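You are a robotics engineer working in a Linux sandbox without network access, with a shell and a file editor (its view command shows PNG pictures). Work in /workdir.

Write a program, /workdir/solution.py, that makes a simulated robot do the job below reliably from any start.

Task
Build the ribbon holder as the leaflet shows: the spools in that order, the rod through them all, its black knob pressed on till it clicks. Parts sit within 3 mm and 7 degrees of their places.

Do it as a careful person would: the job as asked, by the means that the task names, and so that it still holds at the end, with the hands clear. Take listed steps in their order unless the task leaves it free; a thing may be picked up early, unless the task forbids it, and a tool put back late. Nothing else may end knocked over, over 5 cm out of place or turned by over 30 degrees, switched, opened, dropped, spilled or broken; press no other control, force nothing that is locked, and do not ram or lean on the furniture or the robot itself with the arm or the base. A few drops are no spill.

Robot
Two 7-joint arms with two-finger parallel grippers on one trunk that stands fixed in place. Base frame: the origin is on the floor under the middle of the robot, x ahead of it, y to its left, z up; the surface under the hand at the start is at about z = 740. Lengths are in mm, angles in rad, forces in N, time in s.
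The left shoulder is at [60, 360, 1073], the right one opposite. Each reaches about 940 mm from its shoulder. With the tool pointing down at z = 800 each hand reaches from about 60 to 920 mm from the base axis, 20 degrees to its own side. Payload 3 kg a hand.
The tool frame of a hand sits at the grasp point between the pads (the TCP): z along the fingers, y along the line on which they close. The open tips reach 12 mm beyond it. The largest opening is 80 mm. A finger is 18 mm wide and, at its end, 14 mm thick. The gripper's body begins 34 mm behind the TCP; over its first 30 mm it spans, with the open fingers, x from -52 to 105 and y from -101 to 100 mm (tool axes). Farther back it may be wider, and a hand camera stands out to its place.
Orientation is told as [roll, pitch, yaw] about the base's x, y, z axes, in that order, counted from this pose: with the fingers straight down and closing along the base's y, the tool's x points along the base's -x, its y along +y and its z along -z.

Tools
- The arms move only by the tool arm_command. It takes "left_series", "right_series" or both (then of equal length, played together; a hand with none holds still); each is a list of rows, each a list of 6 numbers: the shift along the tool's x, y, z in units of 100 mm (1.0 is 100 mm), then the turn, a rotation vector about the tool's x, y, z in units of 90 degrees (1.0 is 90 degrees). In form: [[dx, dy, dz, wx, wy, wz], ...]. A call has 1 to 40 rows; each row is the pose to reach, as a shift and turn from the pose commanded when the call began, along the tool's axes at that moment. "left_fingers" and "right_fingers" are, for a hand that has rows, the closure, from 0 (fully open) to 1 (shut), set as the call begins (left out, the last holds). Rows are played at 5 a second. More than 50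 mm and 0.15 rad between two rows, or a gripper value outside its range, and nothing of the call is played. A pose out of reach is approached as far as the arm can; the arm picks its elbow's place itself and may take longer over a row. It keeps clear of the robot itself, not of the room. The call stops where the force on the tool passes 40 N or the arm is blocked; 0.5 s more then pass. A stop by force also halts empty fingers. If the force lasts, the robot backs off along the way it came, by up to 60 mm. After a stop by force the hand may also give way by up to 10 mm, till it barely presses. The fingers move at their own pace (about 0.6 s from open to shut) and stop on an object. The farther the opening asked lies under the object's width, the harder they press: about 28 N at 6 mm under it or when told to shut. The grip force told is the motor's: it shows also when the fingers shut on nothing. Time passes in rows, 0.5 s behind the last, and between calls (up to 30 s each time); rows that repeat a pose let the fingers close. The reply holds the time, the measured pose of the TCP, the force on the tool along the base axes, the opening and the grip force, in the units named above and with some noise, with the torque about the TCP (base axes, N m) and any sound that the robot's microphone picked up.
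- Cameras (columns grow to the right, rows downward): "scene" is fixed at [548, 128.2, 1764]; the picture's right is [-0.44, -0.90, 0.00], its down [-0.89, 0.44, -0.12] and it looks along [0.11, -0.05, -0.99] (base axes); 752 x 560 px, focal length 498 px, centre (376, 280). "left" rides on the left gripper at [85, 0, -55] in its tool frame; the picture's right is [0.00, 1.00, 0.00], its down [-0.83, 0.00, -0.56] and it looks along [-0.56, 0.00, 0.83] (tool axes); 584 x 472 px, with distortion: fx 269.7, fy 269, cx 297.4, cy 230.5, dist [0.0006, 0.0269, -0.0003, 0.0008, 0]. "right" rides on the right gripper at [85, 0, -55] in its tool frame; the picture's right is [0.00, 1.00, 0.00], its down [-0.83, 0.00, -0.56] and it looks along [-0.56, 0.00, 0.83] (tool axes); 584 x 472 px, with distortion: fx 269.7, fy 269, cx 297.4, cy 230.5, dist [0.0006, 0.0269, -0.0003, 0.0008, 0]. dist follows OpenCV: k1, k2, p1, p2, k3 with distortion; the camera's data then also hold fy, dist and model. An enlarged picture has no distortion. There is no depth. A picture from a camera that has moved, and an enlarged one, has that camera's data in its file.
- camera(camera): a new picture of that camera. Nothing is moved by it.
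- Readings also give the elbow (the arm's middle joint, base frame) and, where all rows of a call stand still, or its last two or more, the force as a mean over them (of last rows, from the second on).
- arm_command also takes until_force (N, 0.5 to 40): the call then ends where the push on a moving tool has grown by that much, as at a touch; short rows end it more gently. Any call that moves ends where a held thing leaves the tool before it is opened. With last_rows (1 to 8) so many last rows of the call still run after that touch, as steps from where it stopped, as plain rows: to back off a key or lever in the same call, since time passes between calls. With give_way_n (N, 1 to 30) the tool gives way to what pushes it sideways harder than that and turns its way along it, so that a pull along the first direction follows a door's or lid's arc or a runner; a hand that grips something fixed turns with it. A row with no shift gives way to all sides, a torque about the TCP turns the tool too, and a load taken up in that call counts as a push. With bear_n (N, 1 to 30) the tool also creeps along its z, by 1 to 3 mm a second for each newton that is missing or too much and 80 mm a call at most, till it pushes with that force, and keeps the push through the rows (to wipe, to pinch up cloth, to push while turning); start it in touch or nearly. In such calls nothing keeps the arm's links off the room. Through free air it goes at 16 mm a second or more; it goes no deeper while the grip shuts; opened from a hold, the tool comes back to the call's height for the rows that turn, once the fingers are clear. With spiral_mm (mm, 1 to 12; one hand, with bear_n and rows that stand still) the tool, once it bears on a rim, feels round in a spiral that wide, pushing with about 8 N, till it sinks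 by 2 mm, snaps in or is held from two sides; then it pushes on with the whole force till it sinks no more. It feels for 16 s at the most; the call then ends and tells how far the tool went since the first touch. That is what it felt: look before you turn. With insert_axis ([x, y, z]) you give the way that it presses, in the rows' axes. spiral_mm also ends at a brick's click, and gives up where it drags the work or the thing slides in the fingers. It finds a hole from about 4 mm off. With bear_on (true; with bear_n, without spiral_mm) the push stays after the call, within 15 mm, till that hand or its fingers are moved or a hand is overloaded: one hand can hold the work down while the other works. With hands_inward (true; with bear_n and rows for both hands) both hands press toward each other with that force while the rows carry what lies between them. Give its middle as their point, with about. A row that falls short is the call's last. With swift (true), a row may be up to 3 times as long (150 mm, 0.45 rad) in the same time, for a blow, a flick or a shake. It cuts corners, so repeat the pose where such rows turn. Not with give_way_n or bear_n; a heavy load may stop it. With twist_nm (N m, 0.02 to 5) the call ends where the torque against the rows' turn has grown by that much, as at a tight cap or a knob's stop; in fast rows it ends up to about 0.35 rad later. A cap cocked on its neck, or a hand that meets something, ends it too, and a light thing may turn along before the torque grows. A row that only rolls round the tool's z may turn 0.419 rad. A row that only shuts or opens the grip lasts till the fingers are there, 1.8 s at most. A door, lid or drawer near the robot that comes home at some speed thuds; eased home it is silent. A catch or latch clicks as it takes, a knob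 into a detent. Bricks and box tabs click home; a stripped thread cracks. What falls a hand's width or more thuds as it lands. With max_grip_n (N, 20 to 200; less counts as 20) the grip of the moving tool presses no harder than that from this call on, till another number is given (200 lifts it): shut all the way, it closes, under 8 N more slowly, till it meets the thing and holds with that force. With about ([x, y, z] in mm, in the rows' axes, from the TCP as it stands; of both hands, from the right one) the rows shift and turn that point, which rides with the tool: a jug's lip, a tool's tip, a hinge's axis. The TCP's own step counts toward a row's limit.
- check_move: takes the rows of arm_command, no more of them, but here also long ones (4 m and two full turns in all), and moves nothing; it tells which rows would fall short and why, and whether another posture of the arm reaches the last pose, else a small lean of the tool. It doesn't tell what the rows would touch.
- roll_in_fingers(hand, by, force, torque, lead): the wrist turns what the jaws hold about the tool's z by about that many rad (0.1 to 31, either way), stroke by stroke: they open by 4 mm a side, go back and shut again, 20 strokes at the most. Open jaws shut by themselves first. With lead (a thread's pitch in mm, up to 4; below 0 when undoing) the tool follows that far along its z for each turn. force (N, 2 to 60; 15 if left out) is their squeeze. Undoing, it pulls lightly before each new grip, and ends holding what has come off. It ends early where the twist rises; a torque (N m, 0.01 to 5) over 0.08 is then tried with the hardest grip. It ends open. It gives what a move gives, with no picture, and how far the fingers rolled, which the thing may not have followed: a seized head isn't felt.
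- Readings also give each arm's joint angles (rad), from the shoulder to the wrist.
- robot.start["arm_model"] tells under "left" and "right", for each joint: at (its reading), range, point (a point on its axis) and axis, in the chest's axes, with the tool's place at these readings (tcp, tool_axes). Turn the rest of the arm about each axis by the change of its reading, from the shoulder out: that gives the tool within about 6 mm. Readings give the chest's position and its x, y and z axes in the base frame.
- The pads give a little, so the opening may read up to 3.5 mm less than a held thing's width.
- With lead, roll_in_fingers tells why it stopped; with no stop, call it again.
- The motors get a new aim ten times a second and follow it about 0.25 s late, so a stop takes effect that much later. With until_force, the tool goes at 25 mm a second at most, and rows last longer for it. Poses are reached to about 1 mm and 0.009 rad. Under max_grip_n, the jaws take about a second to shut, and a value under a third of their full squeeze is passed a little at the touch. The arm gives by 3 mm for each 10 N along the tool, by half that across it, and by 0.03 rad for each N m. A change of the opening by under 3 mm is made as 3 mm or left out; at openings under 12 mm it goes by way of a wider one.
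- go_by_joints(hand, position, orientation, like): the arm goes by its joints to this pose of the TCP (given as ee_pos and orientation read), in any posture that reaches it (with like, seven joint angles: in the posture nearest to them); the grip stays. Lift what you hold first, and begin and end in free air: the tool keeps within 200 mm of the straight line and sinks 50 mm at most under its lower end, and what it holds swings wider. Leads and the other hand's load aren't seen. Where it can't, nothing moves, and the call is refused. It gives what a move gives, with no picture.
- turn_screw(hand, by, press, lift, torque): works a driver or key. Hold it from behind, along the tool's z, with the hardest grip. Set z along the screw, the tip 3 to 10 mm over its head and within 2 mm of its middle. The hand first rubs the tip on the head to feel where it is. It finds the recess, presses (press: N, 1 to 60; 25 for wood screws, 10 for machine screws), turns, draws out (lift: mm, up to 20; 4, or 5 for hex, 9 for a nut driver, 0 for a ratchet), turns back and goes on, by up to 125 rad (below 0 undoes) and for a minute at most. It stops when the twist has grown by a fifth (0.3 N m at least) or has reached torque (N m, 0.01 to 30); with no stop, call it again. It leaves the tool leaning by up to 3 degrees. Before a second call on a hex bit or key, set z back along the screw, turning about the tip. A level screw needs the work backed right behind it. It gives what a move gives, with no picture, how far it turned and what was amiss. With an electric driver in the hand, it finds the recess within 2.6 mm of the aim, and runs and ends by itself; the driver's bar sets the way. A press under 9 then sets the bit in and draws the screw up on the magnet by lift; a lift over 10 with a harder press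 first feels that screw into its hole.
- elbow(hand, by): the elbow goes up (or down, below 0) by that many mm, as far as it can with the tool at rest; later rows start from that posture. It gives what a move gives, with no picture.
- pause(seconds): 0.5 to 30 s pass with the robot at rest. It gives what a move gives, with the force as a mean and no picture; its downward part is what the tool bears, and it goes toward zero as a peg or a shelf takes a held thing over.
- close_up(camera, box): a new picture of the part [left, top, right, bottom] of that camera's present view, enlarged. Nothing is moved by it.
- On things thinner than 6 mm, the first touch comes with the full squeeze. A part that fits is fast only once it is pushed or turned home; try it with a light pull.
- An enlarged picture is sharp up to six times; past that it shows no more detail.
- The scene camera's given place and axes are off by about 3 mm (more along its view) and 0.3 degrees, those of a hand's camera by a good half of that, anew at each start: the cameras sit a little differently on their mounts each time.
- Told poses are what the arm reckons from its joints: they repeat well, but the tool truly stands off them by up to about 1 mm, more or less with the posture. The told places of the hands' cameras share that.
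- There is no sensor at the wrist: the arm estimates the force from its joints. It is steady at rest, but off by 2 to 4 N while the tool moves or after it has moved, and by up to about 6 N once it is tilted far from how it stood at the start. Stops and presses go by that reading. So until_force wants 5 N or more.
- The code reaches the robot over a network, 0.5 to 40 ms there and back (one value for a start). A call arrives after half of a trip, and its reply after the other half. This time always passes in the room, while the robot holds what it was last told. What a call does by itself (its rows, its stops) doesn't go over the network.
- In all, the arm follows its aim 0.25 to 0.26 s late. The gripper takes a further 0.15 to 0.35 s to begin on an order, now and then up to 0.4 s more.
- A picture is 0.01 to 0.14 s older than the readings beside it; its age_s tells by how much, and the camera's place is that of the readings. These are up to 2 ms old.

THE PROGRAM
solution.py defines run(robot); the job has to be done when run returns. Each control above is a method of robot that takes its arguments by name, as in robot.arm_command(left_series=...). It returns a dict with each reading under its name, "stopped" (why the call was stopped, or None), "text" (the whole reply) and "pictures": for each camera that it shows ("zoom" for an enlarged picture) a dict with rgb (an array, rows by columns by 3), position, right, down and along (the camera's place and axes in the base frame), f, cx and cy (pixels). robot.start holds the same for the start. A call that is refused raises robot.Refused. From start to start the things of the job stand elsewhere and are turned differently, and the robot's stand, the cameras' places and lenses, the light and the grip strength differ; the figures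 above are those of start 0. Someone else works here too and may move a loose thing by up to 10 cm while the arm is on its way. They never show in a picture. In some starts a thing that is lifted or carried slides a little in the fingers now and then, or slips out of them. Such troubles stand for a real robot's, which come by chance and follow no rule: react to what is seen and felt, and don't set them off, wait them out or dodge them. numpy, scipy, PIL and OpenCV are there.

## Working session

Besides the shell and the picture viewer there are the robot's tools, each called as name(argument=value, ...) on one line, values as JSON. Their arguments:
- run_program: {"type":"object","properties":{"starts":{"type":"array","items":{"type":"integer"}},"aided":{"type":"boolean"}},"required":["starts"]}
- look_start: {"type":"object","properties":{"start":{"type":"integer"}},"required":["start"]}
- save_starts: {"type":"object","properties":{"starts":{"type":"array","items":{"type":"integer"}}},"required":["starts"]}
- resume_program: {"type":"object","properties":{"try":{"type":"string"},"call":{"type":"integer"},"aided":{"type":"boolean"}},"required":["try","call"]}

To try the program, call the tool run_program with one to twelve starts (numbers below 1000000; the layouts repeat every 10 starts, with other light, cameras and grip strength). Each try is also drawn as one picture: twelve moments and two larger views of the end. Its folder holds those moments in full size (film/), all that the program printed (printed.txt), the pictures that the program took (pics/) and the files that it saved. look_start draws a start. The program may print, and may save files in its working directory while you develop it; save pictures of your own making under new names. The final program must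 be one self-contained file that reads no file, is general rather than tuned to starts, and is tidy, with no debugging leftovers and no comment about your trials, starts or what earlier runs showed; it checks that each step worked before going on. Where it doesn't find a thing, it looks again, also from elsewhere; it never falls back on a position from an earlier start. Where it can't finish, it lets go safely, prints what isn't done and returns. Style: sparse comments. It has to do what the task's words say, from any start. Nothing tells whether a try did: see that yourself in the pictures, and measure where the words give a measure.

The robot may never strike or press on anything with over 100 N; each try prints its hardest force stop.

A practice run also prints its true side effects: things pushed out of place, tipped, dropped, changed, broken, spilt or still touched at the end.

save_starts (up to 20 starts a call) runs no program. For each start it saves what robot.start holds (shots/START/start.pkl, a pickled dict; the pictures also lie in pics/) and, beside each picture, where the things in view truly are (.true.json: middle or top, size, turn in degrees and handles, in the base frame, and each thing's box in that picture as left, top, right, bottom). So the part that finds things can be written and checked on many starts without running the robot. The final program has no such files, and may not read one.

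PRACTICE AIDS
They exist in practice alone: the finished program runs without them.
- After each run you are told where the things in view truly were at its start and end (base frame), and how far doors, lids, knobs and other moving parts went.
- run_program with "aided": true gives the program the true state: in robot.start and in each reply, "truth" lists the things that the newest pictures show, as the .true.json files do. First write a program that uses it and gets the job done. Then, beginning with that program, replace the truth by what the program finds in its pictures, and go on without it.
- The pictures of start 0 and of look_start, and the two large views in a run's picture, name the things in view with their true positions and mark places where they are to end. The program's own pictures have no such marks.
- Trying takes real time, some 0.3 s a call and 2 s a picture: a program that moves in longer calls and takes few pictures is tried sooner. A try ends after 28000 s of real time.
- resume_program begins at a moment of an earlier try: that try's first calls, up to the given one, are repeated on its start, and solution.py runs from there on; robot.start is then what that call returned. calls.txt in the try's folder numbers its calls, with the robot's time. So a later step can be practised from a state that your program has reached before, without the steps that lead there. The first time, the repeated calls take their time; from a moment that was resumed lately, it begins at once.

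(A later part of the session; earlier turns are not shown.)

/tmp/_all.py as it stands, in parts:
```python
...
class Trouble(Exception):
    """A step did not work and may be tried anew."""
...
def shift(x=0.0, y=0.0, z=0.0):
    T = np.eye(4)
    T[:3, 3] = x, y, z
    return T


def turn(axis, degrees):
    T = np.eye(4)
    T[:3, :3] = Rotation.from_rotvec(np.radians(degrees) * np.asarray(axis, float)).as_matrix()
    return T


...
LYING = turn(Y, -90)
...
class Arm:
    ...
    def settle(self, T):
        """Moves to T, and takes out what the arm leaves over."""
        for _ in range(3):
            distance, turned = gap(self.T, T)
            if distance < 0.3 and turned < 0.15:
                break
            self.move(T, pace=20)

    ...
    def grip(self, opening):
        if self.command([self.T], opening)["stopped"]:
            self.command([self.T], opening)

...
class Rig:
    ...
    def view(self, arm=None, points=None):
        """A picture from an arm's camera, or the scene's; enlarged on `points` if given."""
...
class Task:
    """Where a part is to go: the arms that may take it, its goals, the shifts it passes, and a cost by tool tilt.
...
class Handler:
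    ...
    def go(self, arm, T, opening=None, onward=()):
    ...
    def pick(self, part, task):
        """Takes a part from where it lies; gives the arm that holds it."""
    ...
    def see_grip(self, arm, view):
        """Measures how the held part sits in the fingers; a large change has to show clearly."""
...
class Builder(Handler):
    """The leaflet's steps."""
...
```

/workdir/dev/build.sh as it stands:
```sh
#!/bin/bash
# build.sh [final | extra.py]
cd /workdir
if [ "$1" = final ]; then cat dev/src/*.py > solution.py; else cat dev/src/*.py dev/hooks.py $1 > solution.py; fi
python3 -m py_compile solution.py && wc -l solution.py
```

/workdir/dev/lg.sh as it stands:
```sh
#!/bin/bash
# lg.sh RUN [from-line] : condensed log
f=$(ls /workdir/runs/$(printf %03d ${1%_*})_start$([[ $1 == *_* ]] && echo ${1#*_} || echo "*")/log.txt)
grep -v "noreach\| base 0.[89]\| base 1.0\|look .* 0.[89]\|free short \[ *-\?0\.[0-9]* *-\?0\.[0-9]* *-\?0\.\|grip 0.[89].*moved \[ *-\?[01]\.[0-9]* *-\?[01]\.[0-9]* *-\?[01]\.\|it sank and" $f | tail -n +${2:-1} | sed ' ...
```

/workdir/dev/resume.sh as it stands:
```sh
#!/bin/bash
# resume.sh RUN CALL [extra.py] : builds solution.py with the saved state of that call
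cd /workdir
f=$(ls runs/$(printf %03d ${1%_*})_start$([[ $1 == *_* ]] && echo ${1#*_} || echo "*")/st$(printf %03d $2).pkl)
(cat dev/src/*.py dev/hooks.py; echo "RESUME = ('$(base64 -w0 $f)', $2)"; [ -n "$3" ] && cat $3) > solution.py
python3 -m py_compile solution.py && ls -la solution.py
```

```bash
cd /workdir; dev/lg.sh 43_205 1 160
```

```text
951 == press_knob wall 954
955 SWING
958 look knob 0.05 [711.8 229.3 767. ] moved [2.3 0. 0.4] [ 0. 0. 12.5]
959 find knob [649.5 327.6 749.7] [-0. -0. 1.]
969 picked knob left c2.8 [649.7 329.8 756.2] y-75.2 t-28.2 -> [633. 98.8 781.2] y89.6 t61.8 w20.9
973 grip 0.71 [633.4 117.3 809.2] moved [ 0.2 -0.8 0.4] [-0.8 0. -0. ]
973 base#6 0.92 [633.6 -21.1 750.4] moved [ 1.1 -13.2 -0.6] [-0.1 0.1 -1.8]
977 feel right hit short [ 1.5 -27.8 4.3] F [-1.2 0.8 4.1]
980 feel left free short [ 0.4 -1.7 0.6] F [-0.1 1.4 2.3]
980 touch left -7.4
980 TROUBLE in press_knob the knob does not meet the rod's tip
980 == clear_hands wall 1051
984 follows False
986 put_away left
991 grip 0.79 [650.1 328.9 779.8] moved [-0. 0.2 -0.1] [-0.1 -0.6 -0. ]
993 feel left hit short [-0.1 -0.1 3.7] F [0.1 0.3 0.3]
1002 elbow left
1008 == press_knob wall 1151
1017 picked knob left c3.1 [649.5 329.1 756.4] y-105.1 t-27.9 -> [638. 87.2 780.6] y87.6 t62.1 w21.1
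1023 STOP stopped in row 23 (right hand): the force on the tool passed its limit at 40 N (the readin
1023 TROUBLE in press_knob the right arm stopped on its way: stopped in row 23 (right hand): the force on the tool passed its limit at 40 N (the readings are fr
1023 == clear_hands wall 1199
1025 put_away left
1030 grip 0.75 [649.6 327.7 778.5] moved [ 0.5 0.2 -1. ] [ 0.1 -0.6 0. ]
1032 feel left hit short [ 0.4 -0.4 2.8] F [-0.8 -0.5 0.7]
1046 == press_knob wall 1257
1055 picked knob left c4.2 [647.3 325.1 756.7] y75.1 t-27.9 -> [638. 87.5 782.4] y88.0 t62.1 w20.9
1061 feel right hit short [ 0.3 -22.3 2.4] F [ 0.7 -1.2 3.1]
1064 feel left free short [-0.1 -0.1 1. ] F [-0.8 1. 2.5]
1064 touch left -7.0
1064 TROUBLE in press_knob the knob does not meet the rod's tip
1064 == clear_hands wall 1313
1068 follows False
1070 put_away left
1075 grip 0.69 [647.8 327.7 779.2] moved [ 0.2 -0.3 -0.6] [-0. 0.1 0. ]
1077 feel left hit short [ 0.2 -0.2 3.7] F [-0.2 1.1 -0.9]
1086 elbow left
1092 == press_knob wall 1411
1101 picked knob left c4.4 [646.3 329.9 758.4] y-44.9 t-31.8 -> [638.1 89.8 781.8] y87.5 t58.2 w21.1
1107 feel right hit short [ -0. -27.9 1.5] F [-2. 0.7 1.8]
1110 touch left -7.4
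1110 TROUBLE in press_knob the knob does not meet the rod's tip
1110 == clear_hands wall 1464
1114 follows False
1116 put_away left
1123 feel left hit short [-0.4 0.3 3.6] F [0.2 1.1 0.9]
1137 == press_knob wall 1557
1146 picked knob left c4.4 [645.2 328.9 756.4] y-14.8 t-27.7 -> [638. 87.8 781.9] y87.7 t62.3 w20.9
1152 feel right hit short [ 0.1 -26.6 2. ] F [-0.9 1.4 3.5]
1155 touch left -8.4
1155 TROUBLE in press_knob the knob does not meet the rod's tip
1155 == clear_hands wall 1623
1159 follows False
1161 put_away left
1166 grip 0.74 [648.9 328.9 778.8] moved [ 0.3 0.2 -0.6] [ 0. 0.7 -0. ]
1168 feel left hit short [ 0.2 -0.1 3.7] F [-0.3 1.3 0.5]
1177 elbow left
1183 == press_knob wall 1717
1192 picked knob left c3.8 [646.3 330.2 756.3] y-150.1 t-27.9 -> [638.2 88. 781.8] y88.0 t62.1 w20.9
1196 grip 0.79 [638.7 108.2 809.1] moved [-0.2 0.4 -0.2] [ 0.3 -0. 0. ]
1199 feel right hit short [ -0.7 -27.2 1.3] F [-2.3 1. 5.7]
1202 touch left -8.7
1202 TROUBLE in press_knob the knob does not meet the rod's tip
1202 == clear_hands wall 1790
1206 follows False
1208 put_away left
1213 grip 0.70 [645.3 329.3 780.3] moved [ 0.2 -0.1 -0.3] [-0. -1.6 -0. ]
1215 feel left hit short [ 0.1 -0.3 3.6] F [ 0.6 -0.5 0. ]
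1229 == press_knob wall 1895
1238 picked knob left c4.3 [639.1 328.6 756. ] y15.1 t-27.8 -> [638.2 87.7 781.6] y87.7 t62.2 w21.1
1244 feel right hit short [ -0.5 -28.4 0.9] F [0.2 3.3 4.6]
1247 touch left -7.4
1247 TROUBLE in press_knob the knob does not meet the rod's tip
1247 == clear_hands wall 1958
1251 follows False
1253 put_away left
1258 grip 0.77 [642. 328.9 779.3] moved [ 0.1 -0.2 -0.2] [-0. -0.6 -0. ]
1260 feel left hit short [-0.2 0.1 3.6] F [-0.2 1. -0.1]
1269 elbow left
1275 == press_knob wall 2057
1285 picked knob left c3.5 [644.1 329.7 756.3] y179.9 t-27.9 -> [638.4 88.7 782.2] y87.9 t62.1 w21.1
1292 feel right hit short [ 0.2 -26.4 1.5] F [-1.8 1.5 0.6]
1295 touch left -8.2
1295 TROUBLE in press_knob the knob does not meet the rod's tip
1295 == clear_hands wall 2128
1299 follows False
1301 put_away left
1308 feel left hit short [ 0.2 -0.2 4. ] F [-0.1 1.6 0.8]
1317 elbow left
1323 == press_knob wall 2215
1332 picked knob left c5.3 [642.7 332.1 756.2] y-120.2 t-27.8 -> [638.5 89.1 781.8] y87.7 t62.2 w21.1
1339 feel right hit short [ -0.4 -26.3 2. ] F [-1. 2.2 0.8]
1342 feel left free short [ 0.2 -1.4 0.1] F [-1.4 1. 2.7]
1342 touch left -7.9
1342 TROUBLE in press_knob the knob does not meet the rod's tip
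1342 == clear_hands wall 2283
1346 follows False
1348 put_away left
1353 grip 0.72 [642.6 329.9 779.6] moved [ 0.3 -0.1 -0.5] [-0. 0.2 0. ]
1355 feel left hit short [0.7 0.2 4.5] F [-0.8 1.3 0.8]
1364 elbow left
1370 == press_knob wall 2405
1379 picked knob left c5.6 [638.6 328.5 757. ] y44.9 t-28.4 -> [638.6 90.4 781.9] y87.8 t61.6 w21.1
1385 feel right hit short [ 0. -24.3 1.9] F [-1.4 2.1 3.6]
1388 touch left -8.2
1388 TROUBLE in press_knob the knob does not meet the rod's tip
1388 == clear_hands wall 2467
1392 follows False
1394 put_away left
1401 feel left hit short [0. 0.6 4. ] F [-1.9 1.5 0.5]
1410 elbow left
1416 == press_knob wall 2562
1425 picked knob left c6.4 [639.7 333.7 756.4] y-74.9 t-28.1 -> [638.7 90.1 782.8] y87.9 t61.9 w20.9
1432 feel right hit short [ -0.4 -27.4 2.3] F [-0.4 1.5 2. ]
1435 touch left -8.5
1435 TROUBLE in press_knob the knob does not meet the rod's tip
1435 == clear_hands wall 2633
1439 follows False
1441 put_away left
1448 feel left hit short [-0.5 0.5 3.9] F [-0.1 1.1 -0.4]
1449 END wall 2702
```

```bash
cd /workdir; cat > /tmp/x3.py <<'EOF'
LIMIT = 700
_pkn = Builder.press_knob
def pkn(self):
    if not _S.get('once'):
        _S['once'] = 1; k = self.bench.knob
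        goal = shift(702, 236, 770) @ turn(Z, 90) @ LYING
        arm = self.pick(k, Task([self.rig.left], [goal]))
        g = arm.load
        self.go(arm, shift(z=30) @ g.goal @ g.grasp); self.see_grip(arm, self.rig.view(arm))
        arm.settle(shift(z=-2) @ g.goal @ g.grasp); arm.grip(34); arm.load = None; k.T, k.dropped_at = None, arm.T
        raise Trouble('test drop')
    _pkn(self)
Builder.press_knob = pkn
_lo = Builder.lower
def lo(self, part, *a): raise KeyboardInterrupt
Builder.lower = lo
EOF
dev/resume.sh 37_134 375 /tmp/x3.py
```

```text
-rw-r--r-- 1 agent agent 2577328 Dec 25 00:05 solution.py
```

resume_program(try="037_start134", call=375)

```text
start 134: the program ran to its end; ended at 681 s after 79 calls; force stops 0; side effects: none; picture: runs/044_start134/film.png
truly, at the start (base frame, mm): ribbon holder base middle [769.0, -60.0, 751.0], turned -94.0 degrees; satin ribbon spool middle [790.0, 151.0, 771.0], turned 37.0 degrees; satin ribbon spool middle [702.0, 236.0, 771.0], turned 36.0 degrees; satin ribbon spool middle [793.0, 260.0, 771.0], turned 36.0 degrees; satin ribbon spool middle [700.0, 180.0, 771.0], turned 37.0 degrees; satin ribbon spool middle [791.0, 206.0, 771.0], turned 36.0 degrees; end panel middle [649.0, -174.0, 751.0], turned 75.0 degrees; end panel middle [849.0, -222.0, 754.0], turned 160.0 degrees; spool rod middle [732.0, -380.0, 764.0], turned -87.0 degrees; top rail middle [700.0, -311.0, 754.0], turned 3.0 degrees; rod knob middle [897.0, -98.0, 750.0], turned 33.0 degrees; reel board middle [746.0, 207.0, 747.0], turned -91.0 degrees; holder parts board middle [727.0, -305.0, 752.0], turned -87.0 degrees; yellow t-shirt middle [772.0, -573.0, 762.0], its own corners (two of the hem, then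 the upper outer ends) [[721.0, -580.0, 745.0], [740.0, -571.0, 742.0], [810.0, -630.0, 741.0], [688.0, -495.0, 741.0]], the middle of its top edge [820.0, -529.0, 742.0], 22% lying open
truly, at the end (base frame, mm): ribbon holder base middle [631.0, 9.0, 751.0], turned -90.0 degrees; satin ribbon spool middle [631.0, 67.0, 778.0], turned 0.0 degrees; satin ribbon spool middle [631.0, 38.0, 778.0], turned 0.0 degrees; satin ribbon spool middle [631.0, 9.0, 778.0], turned 180.0 degrees; satin ribbon spool middle [631.0, -20.0, 778.0], turned 0.0 degrees; satin ribbon spool middle [630.0, -49.0, 778.0], turned 0.0 degrees; end panel middle [631.0, 93.0, 796.0], turned -88.0 degrees; end panel middle [630.0, -75.0, 796.0], turned 91.0 degrees; spool rod middle [631.0, 6.0, 778.0], turned 0.0 degrees; top rail middle [700.0, -311.0, 754.0], turned 3.0 degrees; rod knob middle [631.0, 110.0, 778.0], turned 180.0 degrees; reel board middle [745.0, 207.0, 747.0], turned -92.0 degrees; holder parts board middle [727.0, -304.0, 752.0], turned -87.0 degrees
DEV STOP
```

```bash
cd /workdir; dev/lg.sh 44_134 1 160; grep "look knob" runs/044_start134/log.txt
```

```text
385 picked knob left c1.5 [713.7 87.4 755.7] y61.4 t17.9 -> [702. 230.1 774.7] y-89.8 t17.9 w21.0
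388 grip 0.75 [703.1 236.7 799.3] moved [ 0. 0.3 -0.1] [-1.2 -0. 0. ]
392 TROUBLE test drop
392 == clear_hands wall 37
395 elbow left
398 search knob
400 find knob [703.1 235.7 766.1] [-1. -0. -0.]
401 == press_knob wall 51
407 TROUBLE in pick there is no way to take the knob
407 restage knob 30
416 picked knob left c5.2 [703.3 236.1 769.7] y178.3 t-2.0 -> [699.4 340.4 765.7] y-30.1 t-2.0 w19.4
421 feel left hit short [-0.5 -0.3 3.8] F [ 2.5 -0.4 1.2]
434 picked knob left c3.0 [703.9 347.2 756.2] y60.3 t45.9 -> [631.1 115.4 785.8] y89.8 t45.9 w21.0
443 feel left hit short [ 0. -0.2 8.2] F [ 0.6 -0.5 2.1]
443 touch left 0.2
449 feel left free short [1.3 6.7 0.4] F [-2.9 9.6 4.1]
450 SOUND heard: snap
450 squeeze 22 [632.5 118.4 782.5] [ 630.9 -112.4 785.4] [-2.5 20.5 3.1] [ -1.3 -23.4 0.6]
451 squeeze 2 [631. 118.1 782.3] [ 628. -113.2 785.5] [2.5 0.7 2.8] [ 0.5 -3. -0.6]
454 END wall 242
381  look knob 0.84 [710.9  82.3 751. ] moved [-0.1 -0.1  0. ] [-0.   0.   1.5]
407   look knob 0.91 [702.9 236.1 755. ] moved [ -0.1   0.4 -11.1] [ 0.   0.  89.1]
412    look knob 0.85 [702.5 236.1 755. ] moved [-0.4 -0.  -0. ] [-0.   0.  -0.8]
425    look knob 0.94 [699.4 340.5 751. ] moved [-0.   0.8  0.2] [ 0.2 -0.3  0.2]
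430   look knob 0.97 [699.8 340.  751. ] moved [ 0.3 -0.5  0. ] [ 0.  -0.   0.2]
```

```bash
cd /workdir && dev/build.sh
```

```text
2399 solution.py
```

run_program(starts=[210,211,212,213,214,215,216,217,218,219])

```text
start 210: the program ran to its end; ended at 526 s after 362 calls; force stops 0; side effects: none; picture: runs/045_start210/film.png
truly, at the start (base frame, mm): ribbon holder base middle [733.0, 63.0, 751.0], turned 51.0 degrees; satin ribbon spool middle [795.0, 248.0, 771.0], turned 38.0 degrees; satin ribbon spool middle [705.0, 331.0, 771.0], turned 38.0 degrees; satin ribbon spool middle [795.0, 358.0, 771.0], turned 38.0 degrees; satin ribbon spool middle [705.0, 275.0, 771.0], turned 38.0 degrees; satin ribbon spool middle [795.0, 303.0, 771.0], turned 38.0 degrees; end panel middle [600.0, 256.0, 746.0], turned 88.0 degrees; end panel middle [727.0, -127.0, 754.0], turned 3.0 degrees; spool rod middle [751.0, -270.0, 764.0], turned -90.0 degrees; top rail middle [723.0, -200.0, 754.0], turned 0.0 degrees; rod knob middle [897.0, 101.0, 750.0], turned -15.0 degrees; holder parts board middle [750.0, -195.0, 752.0], turned -90.0 degrees; reel board middle [750.0, 303.0, 747.0], turned -90.0 degrees; yellow t-shirt middle [772.0, -473.0, 762.0], its own corners (two of the hem, then the upper outer ends) [[721.0, -480.0, 745.0], [740.0, -471.0, 742.0], [810.0, -530.0, 741.0], [688.0, -395.0, 741.0]], the middle of its top edge [820.0, -429.0, 742.0], 22% lying open
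truly, at the end (base frame, mm): ribbon holder base middle [689.0, 74.0, 751.0], turned -70.0 degrees; satin ribbon spool middle [669.0, 128.0, 778.0], turned 20.0 degrees; satin ribbon spool middle [679.0, 101.0, 778.0], turned 20.0 degrees; satin ribbon spool middle [689.0, 74.0, 778.0], turned -160.0 degrees; satin ribbon spool middle [699.0, 46.0, 778.0], turned 20.0 degrees; satin ribbon spool middle [708.0, 19.0, 778.0], turned 20.0 degrees; end panel middle [661.0, 153.0, 796.0], turned 110.0 degrees; end panel middle [718.0, -6.0, 796.0], turned -70.0 degrees; spool rod middle [690.0, 71.0, 778.0], turned 20.0 degrees; top rail middle [690.0, 74.0, 834.0], turned -70.0 degrees; rod knob middle [655.0, 169.0, 778.0], turned -160.0 degrees
The ribbon holder is built.

start 211: the program ran to its end; ended at 543 s after 364 calls; force stops 0; side effects: none; picture: runs/045_start211/film.png
truly, at the start (base frame, mm): ribbon holder base middle [796.0, -159.0, 751.0], turned -102.0 degrees; satin ribbon spool middle [795.0, 48.0, 771.0], turned 38.0 degrees; satin ribbon spool middle [705.0, 131.0, 771.0], turned 38.0 degrees; satin ribbon spool middle [795.0, 158.0, 771.0], turned 38.0 degrees; satin ribbon spool middle [705.0, 75.0, 771.0], turned 38.0 degrees; satin ribbon spool middle [795.0, 103.0, 771.0], turned 38.0 degrees; end panel middle [935.0, -267.0, 746.0], turned -121.0 degrees; end panel middle [637.0, -177.0, 746.0], turned 7.0 degrees; spool rod middle [730.0, -497.0, 764.0], turned -91.0 degrees; top rail middle [704.0, -383.0, 754.0], turned -151.0 degrees; rod knob middle [633.0, -278.0, 750.0], turned -91.0 degrees; holder parts board middle [730.0, -421.0, 752.0], turned -91.0 degrees
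truly, at the end (base frame, mm): ribbon holder base middle [631.0, -103.0, 751.0], turned -90.0 degrees; satin ribbon spool middle [631.0, -45.0, 778.0], turned 0.0 degrees; satin ribbon spool middle [631.0, -74.0, 778.0], turned 0.0 degrees; satin ribbon spool middle [631.0, -104.0, 778.0], turned 0.0 degrees; satin ribbon spool middle [630.0, -133.0, 778.0], turned 0.0 degrees; satin ribbon spool middle [630.0, -161.0, 778.0], turned 0.0 degrees; end panel middle [631.0, -19.0, 796.0], turned -91.0 degrees; end panel middle [630.0, -187.0, 796.0], turned 90.0 degrees; spool rod middle [631.0, -106.0, 778.0], turned -1.0 degrees; top rail middle [631.0, -103.0, 834.0], turned -91.0 degrees; rod knob middle [632.0, -3.0, 778.0], turned -1.0 degrees; holder parts board middle [731.0, -421.0, 752.0], turned -91.0 degrees
The ribbon holder is built.

start 212: the program ran to its end; ended at 575 s after 386 calls; force stops 0; side effects: none; picture: runs/045_start212/film.png
truly, at the start (base frame, mm): ribbon holder base middle [756.0, -77.0, 751.0], turned -113.0 degrees; satin ribbon spool middle [795.0, 98.0, 771.0], turned 38.0 degrees; satin ribbon spool middle [705.0, 181.0, 771.0], turned 38.0 degrees; satin ribbon spool middle [795.0, 208.0, 771.0], turned 38.0 degrees; satin ribbon spool middle [705.0, 125.0, 771.0], turned 38.0 degrees; satin ribbon spool middle [795.0, 153.0, 771.0], turned 38.0 degrees; end panel middle [866.0, -282.0, 754.0], turned 13.0 degrees; end panel middle [612.0, -178.0, 746.0], turned -94.0 degrees; spool rod middle [757.0, -457.0, 764.0], turned -87.0 degrees; top rail middle [726.0, -388.0, 754.0], turned 3.0 degrees; rod knob middle [636.0, -331.0, 758.0], turned -115.0 degrees; reel board middle [750.0,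 153.0, 747.0], turned -90.0 degrees; holder parts board middle [753.0, -382.0, 752.0], turned -87.0 degrees; yellow t-shirt middle [772.0, -623.0, 762.0], its own corners (two of the hem, then the upper outer ends) [[721.0, -630.0, 745.0], [740.0, -621.0, 742.0], [810.0, -680.0, 741.0], [688.0, -545.0, 741.0]], the middle of its top edge [820.0, -579.0, 742.0], 22% lying open
truly, at the end (base frame, mm): ribbon holder base middle [690.0, -67.0, 751.0], turned -71.0 degrees; satin ribbon spool middle [671.0, -13.0, 778.0], turned 19.0 degrees; satin ribbon spool middle [680.0, -40.0, 778.0], turned 19.0 degrees; satin ribbon spool middle [690.0, -67.0, 778.0], turned -161.0 degrees; satin ribbon spool middle [699.0, -94.0, 778.0], turned -161.0 degrees; satin ribbon spool middle [709.0, -122.0, 778.0], turned 19.0 degrees; end panel middle [718.0, -146.0, 796.0], turned 109.0 degrees; end panel middle [662.0, 12.0, 796.0], turned -70.0 degrees; spool rod middle [691.0, -69.0, 778.0], turned 19.0 degrees; top rail middle [690.0, -67.0, 834.0], turned -71.0 degrees; rod knob middle [656.0, 28.0, 778.0], turned 19.0 degrees; holder parts board middle [753.0, -382.0, 752.0], turned -87.0 degrees
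The ribbon holder is built.

start 213: the program ran to its end; ended at 546 s after 409 calls; force stops 0; side effects: none; picture: runs/045_start213/film.png
truly, at the start (base frame, mm): ribbon holder base middle [824.0, 80.0, 751.0], turned 47.0 degrees; satin ribbon spool middle [795.0, 248.0, 771.0], turned 38.0 degrees; satin ribbon spool middle [705.0, 331.0, 771.0], turned 38.0 degrees; satin ribbon spool middle [795.0, 358.0, 771.0], turned 38.0 degrees; satin ribbon spool middle [705.0, 275.0, 771.0], turned 38.0 degrees; satin ribbon spool middle [795.0, 303.0, 771.0], turned 38.0 degrees; end panel middle [628.0, 137.0, 746.0], turned 2.0 degrees; end panel middle [632.0, -3.0, 746.0], turned -91.0 degrees; spool rod middle [784.0, -278.0, 764.0], turned -80.0 degrees; top rail middle [745.0, -214.0, 754.0], turned 10.0 degrees; rod knob middle [645.0, -290.0, 758.0], turned 105.0 degrees; reel board middle [750.0, 303.0, 747.0], turned -90.0 degrees; holder parts board middle [770.0, -204.0, 752.0], turned -80.0 degrees
truly, at the end (base frame, mm): ribbon holder base middle [662.0, 85.0, 751.0], turned -80.0 degrees; satin ribbon spool middle [652.0, 142.0, 778.0], turned 10.0 degrees; satin ribbon spool middle [657.0, 113.0, 778.0], turned 10.0 degrees; satin ribbon spool middle [662.0, 84.0, 778.0], turned 10.0 degrees; satin ribbon spool middle [667.0, 56.0, 778.0], turned 10.0 degrees; satin ribbon spool middle [672.0, 27.0, 778.0], turned 10.0 degrees; end panel middle [676.0, 2.0, 796.0], turned 100.0 degrees; end panel middle [647.0, 168.0, 796.0], turned -81.0 degrees; spool rod middle [662.0, 82.0, 778.0], turned 10.0 degrees; top rail middle [662.0, 85.0, 834.0], turned 100.0 degrees; rod knob middle [644.0, 184.0, 778.0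], turned -170.0 degrees
The ribbon holder is built.

start 214: the program ran to its end; ended at 461 s after 337 calls; force stops 0; side effects: none; picture: runs/045_start214/film.png
truly, at the start (base frame, mm): ribbon holder base middle [769.0, -60.0, 751.0], turned -94.0 degrees; satin ribbon spool middle [790.0, 151.0, 771.0], turned 37.0 degrees; satin ribbon spool middle [702.0, 236.0, 771.0], turned 36.0 degrees; satin ribbon spool middle [793.0, 260.0, 771.0], turned 36.0 degrees; satin ribbon spool middle [700.0, 180.0, 771.0], turned 37.0 degrees; satin ribbon spool middle [791.0, 206.0, 771.0], turned 36.0 degrees; end panel middle [649.0, -174.0, 751.0], turned 75.0 degrees; end panel middle [849.0, -222.0, 754.0], turned 160.0 degrees; spool rod middle [732.0, -380.0, 764.0], turned -87.0 degrees; top rail middle [700.0, -311.0, 754.0], turned 3.0 degrees; rod knob middle [897.0, -98.0, 750.0], turned 33.0 degrees; holder parts board middle [727.0, -305.0, 752.0], turned -87.0 degrees; reel board middle [746.0, 207.0, 747.0], turned -91.0 degrees; yellow t-shirt middle [772.0, -573.0, 762.0], its own corners (two of the hem, then the upper outer ends) [[721.0, -580.0, 745.0], [740.0, -571.0, 742.0], [810.0, -630.0, 741.0], [688.0, -495.0, 741.0]], the middle of its top edge [820.0, -529.0, 742.0], 22% lying open
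truly, at the end (base frame, mm): ribbon holder base middle [622.0, 2.0, 751.0], turned -90.0 degrees; satin ribbon spool middle [622.0, 60.0, 778.0], turned -180.0 degrees; satin ribbon spool middle [622.0, 31.0, 778.0], turned 0.0 degrees; satin ribbon spool middle [622.0, 1.0, 778.0], turned 0.0 degrees; satin ribbon spool middle [622.0, -28.0, 778.0], turned 0.0 degrees; satin ribbon spool middle [622.0, -56.0, 778.0], turned 0.0 degrees; end panel middle [623.0, -82.0, 796.0], turned 88.0 degrees; end panel middle [622.0, 86.0, 796.0], turned -86.0 degrees; spool rod middle [622.0, -1.0, 778.0], turned 0.0 degrees; top rail middle [623.0, 2.0, 834.0], turned 90.0 degrees; rod knob middle [622.0, 102.0, 778.0], turned -180.0 degrees; holder parts board middle [727.0, -305.0, 752.0], turned -87.0 degrees
The ribbon holder is built.

start 215: the program ran to its end; ended at 572 s after 422 calls; force stops 0; side effects: none; picture: runs/045_start215/film.png
truly, at the start (base frame, mm): ribbon holder base middle [783.0, -45.0, 751.0], turned 48.0 degrees; satin ribbon spool middle [795.0, 148.0, 771.0], turned 38.0 degrees; satin ribbon spool middle [705.0, 231.0, 771.0], turned 38.0 degrees; satin ribbon spool middle [795.0, 258.0, 771.0], turned 38.0 degrees; satin ribbon spool middle [705.0, 175.0, 771.0], turned 38.0 degrees; satin ribbon spool middle [795.0, 203.0, 771.0], turned 38.0 degrees; end panel middle [608.0, -25.0, 746.0], turned 131.0 degrees; end panel middle [757.0, -229.0, 754.0], turned -14.0 degrees; spool rod middle [769.0, -379.0, 764.0], turned -90.0 degrees; top rail middle [741.0, -309.0, 754.0], turned 0.0 degrees; rod knob middle [645.0, -196.0, 758.0], turned 44.0 degrees; holder parts board middle [768.0, -304.0,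 752.0], turned -90.0 degrees; reel board middle [750.0, 203.0, 747.0], turned -90.0 degrees; yellow t-shirt middle [772.0, -573.0, 762.0], its own corners (two of the hem, then the upper outer ends) [[721.0, -580.0, 745.0], [740.0, -571.0, 742.0], [810.0, -630.0, 741.0], [688.0, -495.0, 741.0]], the middle of its top edge [820.0, -529.0, 742.0], 22% lying open
truly, at the end (base frame, mm): ribbon holder base middle [635.0, -8.0, 751.0], turned -90.0 degrees; satin ribbon spool middle [635.0, 50.0, 778.0], turned 180.0 degrees; satin ribbon spool middle [635.0, 21.0, 778.0], turned 180.0 degrees; satin ribbon spool middle [635.0, -7.0, 778.0], turned 180.0 degrees; satin ribbon spool middle [635.0, -36.0, 778.0], turned 0.0 degrees; satin ribbon spool middle [634.0, -65.0, 778.0], turned 0.0 degrees; end panel middle [635.0, 76.0, 796.0], turned -90.0 degrees; end panel middle [634.0, -92.0, 796.0], turned 90.0 degrees; spool rod middle [635.0, -10.0, 778.0], turned 0.0 degrees; top rail middle [635.0, -8.0, 834.0], turned 90.0 degrees; rod knob middle [636.0, 93.0, 778.0], turned 180.0 degrees
The ribbon holder is built.

start 216: the program ran to its end; ended at 645 s after 462 calls; force stops 0; side effects: none; picture: runs/045_start216/film.png
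truly, at the start (base frame, mm): ribbon holder base middle [817.0, -93.0, 751.0], turned -19.0 degrees; satin ribbon spool middle [795.0, 98.0, 771.0], turned 38.0 degrees; satin ribbon spool middle [705.0, 181.0, 771.0], turned 38.0 degrees; satin ribbon spool middle [795.0, 208.0, 771.0], turned 38.0 degrees; satin ribbon spool middle [705.0, 125.0, 771.0], turned 38.0 degrees; satin ribbon spool middle [795.0, 153.0, 771.0], turned 38.0 degrees; end panel middle [586.0, -13.0, 746.0], turned -89.0 degrees; end panel middle [597.0, -155.0, 746.0], turned -103.0 degrees; spool rod middle [773.0, -451.0, 764.0], turned -94.0 degrees; top rail middle [751.0, -379.0, 754.0], turned -4.0 degrees; rod knob middle [662.0, -203.0, 750.0], turned -44.0 degrees; reel board middle [750.0, 153.0, 747.0], turned -90.0 degrees; holder parts board middle [778.0, -376.0, 752.0], turned -94.0 degrees; yellow t-shirt middle [772.0, -623.0, 762.0], its own corners (two of the hem, then the upper outer ends) [[721.0, -630.0, 745.0], [740.0, -621.0, 742.0], [810.0, -680.0, 741.0], [688.0, -545.0, 741.0]], the middle of its top edge [820.0, -579.0, 742.0], 22% lying open
truly, at the end (base frame, mm): ribbon holder base middle [697.0, -62.0, 751.0], turned -71.0 degrees; satin ribbon spool middle [678.0, -7.0, 778.0], turned 19.0 degrees; satin ribbon spool middle [687.0, -34.0, 778.0], turned 19.0 degrees; satin ribbon spool middle [697.0, -62.0, 778.0], turned -161.0 degrees; satin ribbon spool middle [706.0, -89.0, 778.0], turned 19.0 degrees; satin ribbon spool middle [716.0, -117.0, 778.0], turned 19.0 degrees; end panel middle [725.0, -141.0, 796.0], turned -71.0 degrees; end panel middle [670.0, 18.0, 796.0], turned 109.0 degrees; spool rod middle [698.0, -64.0, 778.0], turned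 19.0 degrees; top rail middle [697.0, -61.0, 834.0], turned -71.0 degrees; rod knob middle [664.0, 34.0, 778.0], turned 19.0 degrees
The ribbon holder is built.

start 217: the program ran to its end; ended at 658 s after 418 calls; force stops 0; side effects: none; picture: runs/045_start217/film.png
truly, at the start (base frame, mm): ribbon holder base middle [745.0, -49.0, 751.0], turned -138.0 degrees; satin ribbon spool middle [795.0, 148.0, 771.0], turned 38.0 degrees; satin ribbon spool middle [705.0, 231.0, 771.0], turned 38.0 degrees; satin ribbon spool middle [795.0, 258.0, 771.0], turned 38.0 degrees; satin ribbon spool middle [705.0, 175.0, 771.0], turned 38.0 degrees; satin ribbon spool middle [795.0, 203.0, 771.0], turned 38.0 degrees; end panel middle [674.0, -223.0, 754.0], turned -5.0 degrees; end panel middle [888.0, -298.0, 752.0], turned -73.0 degrees; spool rod middle [726.0, -373.0, 764.0], turned -95.0 degrees; top rail middle [683.0, -286.0, 754.0], turned -2.0 degrees; rod knob middle [812.0, -309.0, 758.0], turned 63.0 degrees; holder parts board middle [732.0, -298.0, 752.0], turned -95.0 degrees; reel board middle [750.0, 203.0, 747.0], turned -90.0 degrees
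truly, at the end (base frame, mm): ribbon holder base middle [630.0, -15.0, 751.0], turned -90.0 degrees; satin ribbon spool middle [630.0, 43.0, 778.0], turned 0.0 degrees; satin ribbon spool middle [630.0, 15.0, 778.0], turned 0.0 degrees; satin ribbon spool middle [630.0, -15.0, 778.0], turned 0.0 degrees; satin ribbon spool middle [631.0, -44.0, 778.0], turned -180.0 degrees; satin ribbon spool middle [631.0, -73.0, 778.0], turned 0.0 degrees; end panel middle [630.0, 69.0, 796.0], turned -90.0 degrees; end panel middle [631.0, -99.0, 796.0], turned 90.0 degrees; spool rod middle [631.0, -18.0, 778.0], turned 0.0 degrees; top rail middle [631.0, -14.0, 834.0], turned 90.0 degrees; rod knob middle [630.0, 86.0, 778.0], turned 0.0 degrees; holder parts board middle [732.0, -297.0, 752.0], turned -95.0 degrees
The ribbon holder is built.

start 218: the program ran to its end; ended at 646 s after 456 calls; force stops 0; side effects: none; picture: runs/045_start218/film.png
truly, at the start (base frame, mm): ribbon holder base middle [809.0, -99.0, 751.0], turned -7.0 degrees; satin ribbon spool middle [795.0, 98.0, 771.0], turned 38.0 degrees; satin ribbon spool middle [705.0, 181.0, 771.0], turned 38.0 degrees; satin ribbon spool middle [795.0, 208.0, 771.0], turned 38.0 degrees; satin ribbon spool middle [705.0, 125.0, 771.0], turned 38.0 degrees; satin ribbon spool middle [795.0, 153.0, 771.0], turned 38.0 degrees; end panel middle [682.0, -265.0, 754.0], turned 57.0 degrees; end panel middle [628.0, -84.0, 746.0], turned -101.0 degrees; spool rod middle [751.0, -420.0, 764.0], turned -90.0 degrees; top rail middle [723.0, -350.0, 754.0], turned 0.0 degrees; rod knob middle [698.0, -497.0, 750.0], turned -16.0 degrees; holder parts board middle [750.0, -345.0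, 752.0], turned -90.0 degrees; yellow t-shirt middle [772.0, -623.0, 762.0], its own corners (two of the hem, then the upper outer ends) [[721.0, -630.0, 745.0], [740.0, -621.0, 742.0], [810.0, -680.0, 741.0], [688.0, -545.0, 741.0]], the middle of its top edge [820.0, -579.0, 742.0], 22% lying open
truly, at the end (base frame, mm): ribbon holder base middle [629.0, -57.0, 751.0], turned -90.0 degrees; satin ribbon spool middle [629.0, 2.0, 778.0], turned 0.0 degrees; satin ribbon spool middle [629.0, -28.0, 778.0], turned 180.0 degrees; satin ribbon spool middle [629.0, -56.0, 778.0], turned 0.0 degrees; satin ribbon spool middle [629.0, -86.0, 778.0], turned 180.0 degrees; satin ribbon spool middle [629.0, -115.0, 778.0], turned 180.0 degrees; end panel middle [629.0, -141.0, 796.0], turned 90.0 degrees; end panel middle [630.0, 28.0, 796.0], turned -90.0 degrees; spool rod middle [629.0, -59.0, 778.0], turned 0.0 degrees; top rail middle [629.0, -57.0, 834.0], turned -90.0 degrees; rod knob middle [630.0, 44.0, 778.0], turned 180.0 degrees
The ribbon holder is built.

start 219: the program ran to its end; ended at 572 s after 366 calls; force stops 0; side effects: none; picture: runs/045_start219/film.png
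truly, at the start (base frame, mm): ribbon holder base middle [743.0, -144.0, 751.0], turned 136.0 degrees; satin ribbon spool middle [795.0, 48.0, 771.0], turned 38.0 degrees; satin ribbon spool middle [705.0, 131.0, 771.0], turned 38.0 degrees; satin ribbon spool middle [795.0, 158.0, 771.0], turned 38.0 degrees; satin ribbon spool middle [705.0, 75.0, 771.0], turned 38.0 degrees; satin ribbon spool middle [795.0, 103.0, 771.0], turned 38.0 degrees; end panel middle [917.0, -213.0, 746.0], turned 88.0 degrees; end panel middle [764.0, -325.0, 754.0], turned -175.0 degrees; spool rod middle [751.0, -470.0, 764.0], turned -90.0 degrees; top rail middle [707.0, -408.0, 754.0], turned -1.0 degrees; rod knob middle [668.0, -325.0, 758.0], turned 76.0 degrees; reel board middle [750.0, 103.0, 747.0], turned -90.0 degrees; holder parts board middle [750.0, -395.0, 752.0], turned -90.0 degrees
truly, at the end (base frame, mm): ribbon holder base middle [630.0, -116.0, 751.0], turned -90.0 degrees; satin ribbon spool middle [630.0, -59.0, 778.0], turned 180.0 degrees; satin ribbon spool middle [630.0, -88.0, 778.0], turned 180.0 degrees; satin ribbon spool middle [630.0, -116.0, 778.0], turned 180.0 degrees; satin ribbon spool middle [630.0, -145.0, 778.0], turned 180.0 degrees; satin ribbon spool middle [630.0, -174.0, 778.0], turned 0.0 degrees; end panel middle [630.0, -200.0, 796.0], turned -89.0 degrees; end panel middle [631.0, -32.0, 796.0], turned 89.0 degrees; spool rod middle [630.0, -119.0, 778.0], turned 0.0 degrees; top rail middle [631.0, -116.0, 834.0], turned 90.0 degrees; rod knob middle [631.0, -15.0, 778.0], turned 0.0 degrees; holder parts board middle [750.0, -393.0, 752.0], turned -90.0 degrees
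The ribbon holder is built.
```

```bash
cd /workdir; cp -r dev/src dev/src_bak_045; for d in runs/041_start20[0-46-9] runs/045_*; do echo "## $d $(tail -1 $d/log.txt)"; grep "TROUBLE\|STOP\|CRASH\|SWING\|drag\|HIDDEN\|worm\|search\|False" $d/log.txt | grep -v "find .* False\|left the tool\|noreach" | sed 's/  */ /g' | cut -c1-110; done
```

```text
## runs/041_start200 375  END wall 956
149 SWING
252 worm [-0.2 -0.6 -6.4] [-0.2 -0.4 -1.1] F [ 0.8 -1.5 8. ]
## runs/041_start201 411  END wall 989
 54 drag second panel
 57 drag second panel
 96 SWING
118 drag first panel
125 drag first panel
200 STOP stopped in row 5 (left hand): it sank and bears again, or is held from two sides; the comm
200 worm [-0.4 -0.2 -7.4] [ 0.4 -0.4 0.2] F [1.2 0.6 1.6]
289 STOP stopped in row 5 (left hand): it sank and bears again, or is held from two sides; the comm
289 worm [-0.7 -0.6 -7.8] [ 0.5 -0.1 -0.1] F [ 1. 0.3 -1.7]
## runs/041_start202 475  END wall 1194
159 STOP stopped in row 5 (left hand): it sank and bears again, or is held from two sides; the comm
159 worm [-0.3 0.8 -8.1] [-0.4 -0.3 0.1] F [-2. 1. 0.9]
278 HIDDEN
350 TROUBLE in thread_rod the rod does not go home
376 HIDDEN
## runs/041_start203 353  END wall 822
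 87 TROUBLE the top rail slipped out of the fingers
 93 search top rail
## runs/041_start204 323  END wall 784
## runs/041_start206 310  END wall 771
## runs/041_start207 649  END wall 1645
110 drag second panel
113 drag second panel
122 drag second panel
175 TROUBLE in call go_by_joints was refused: it found no way there; nothing moved
191 search second panel
232 SWING
247 TROUBLE in call go_by_joints was refused: it found no way there; nothing moved
394 TROUBLE in pick the fingers met something above the first panel
## runs/041_start208 378  END wall 925
 44 TROUBLE in pick the fingers met something above the base
 49 TROUBLE in see_base the base is not where it was
 49 search base
 89 STOP stopped in row 5 (right hand): it sank and bears again, or is held from two sides; the com
 89 worm [ -0.6 -2.3 -12. ] [ 0.6 -0.2 -0.6] F [-1.2 1.9 0.9]
## runs/041_start209 368  END wall 925
 56 drag first panel
 59 drag first panel
## runs/045_start210 362  END wall 864
## runs/045_start211 364  END wall 876
 55 drag second panel
 58 drag second panel
## runs/045_start212 386  END wall 932
 43 TROUBLE in pick the fingers met something above the top rail
 48 search rod
 50 search top rail
 69 drag second panel
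## runs/045_start213 409  END wall 874
 29 TROUBLE in pick the fingers did not close on the first panel
 34 search first panel
## runs/045_start214 337  END wall 780
## runs/045_start215 422  END wall 952
## runs/045_start216 462  END wall 1012
295 TROUBLE in pick there is no way to take the rod
295 drag rod
315 TROUBLE in pick the fingers did not close on the rod
320 search rod
323 check red False 0.80 [676.5 -14.6 779.1] moved [-0.7 1.5 0. ] [6.1 2.3 1.8]
340 HIDDEN
361 TROUBLE in thread_rod the rod does not go home
370 check red False 0.81 [675.3 -8.4 779.2] moved [-0.7 1.7 -0.1] [7. 2.5 2.4]
## runs/045_start217 418  END wall 1009
 43 TROUBLE in pick there is no way to take the knob
 52 TROUBLE in pick the fingers did not close on the knob
 57 search knob
 65 TROUBLE in pick there is no way to take the knob
 83 drag second panel
 86 drag second panel
151 worm [ 0. 1.8 -10.8] [-0.1 -0. -0.6] F [-1.2 -2.4 11.3]
294 TROUBLE the pink spool slipped out of the fingers
298 search pink spool
## runs/045_start218 456  END wall 957
 49 TROUBLE the base slipped out of the fingers
 53 search base
 56 search rod
148 TROUBLE the second panel slipped out of the fingers
153 search second panel
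286 TROUBLE the pink spool slipped out of the fingers
290 search pink spool
293 check blue False 0.74 [629.3 -86.9 775. ] moved [ 0.7 2. -0. ] [9. 0. 1.7]
399 TROUBLE in pick there is no way to take the knob
## runs/045_start219 366  END wall 952
 76 drag second panel
 82 drag second panel
263 worm [ 0. 0.9 -7.6] [-0.5 -0.3 1.1] F [ 5.7 -3.1 6.5]
```

```bash
cd /workdir; ls; ls dev dev/src; wc -l dev/src/*.py; cat dev/build.sh
```

```text
__pycache__
dev
pics
runs
shots
solution.py
start0
dev:
build.sh
dbg.py
exp_lib.py
hooks.py
lg.sh
mont.py
only_rod.py
rect.py
resid.py
resume.sh
setup.py
spy.py
src
src_bak_045
src_bak_1623
src_bak_2200
sub.py

dev/src:
10_geometry.py
20_vision.py
25_search.py
30_arm.py
35_bench.py
40_plan.py
45_site.py
50_handle.py
60_job.py
   267 dev/src/10_geometry.py
   205 dev/src/20_vision.py
   145 dev/src/25_search.py
   242 dev/src/30_arm.py
   279 dev/src/35_bench.py
   227 dev/src/40_plan.py
   139 dev/src/45_site.py
   307 dev/src/50_handle.py
   448 dev/src/60_job.py
  2259 total
#!/bin/bash
# build.sh [final | extra.py]
cd /workdir
if [ "$1" = final ]; then cat dev/src/*.py > solution.py; else cat dev/src/*.py dev/hooks.py $1 > solution.py; fi
python3 -m py_compile solution.py && wc -l solution.py
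```

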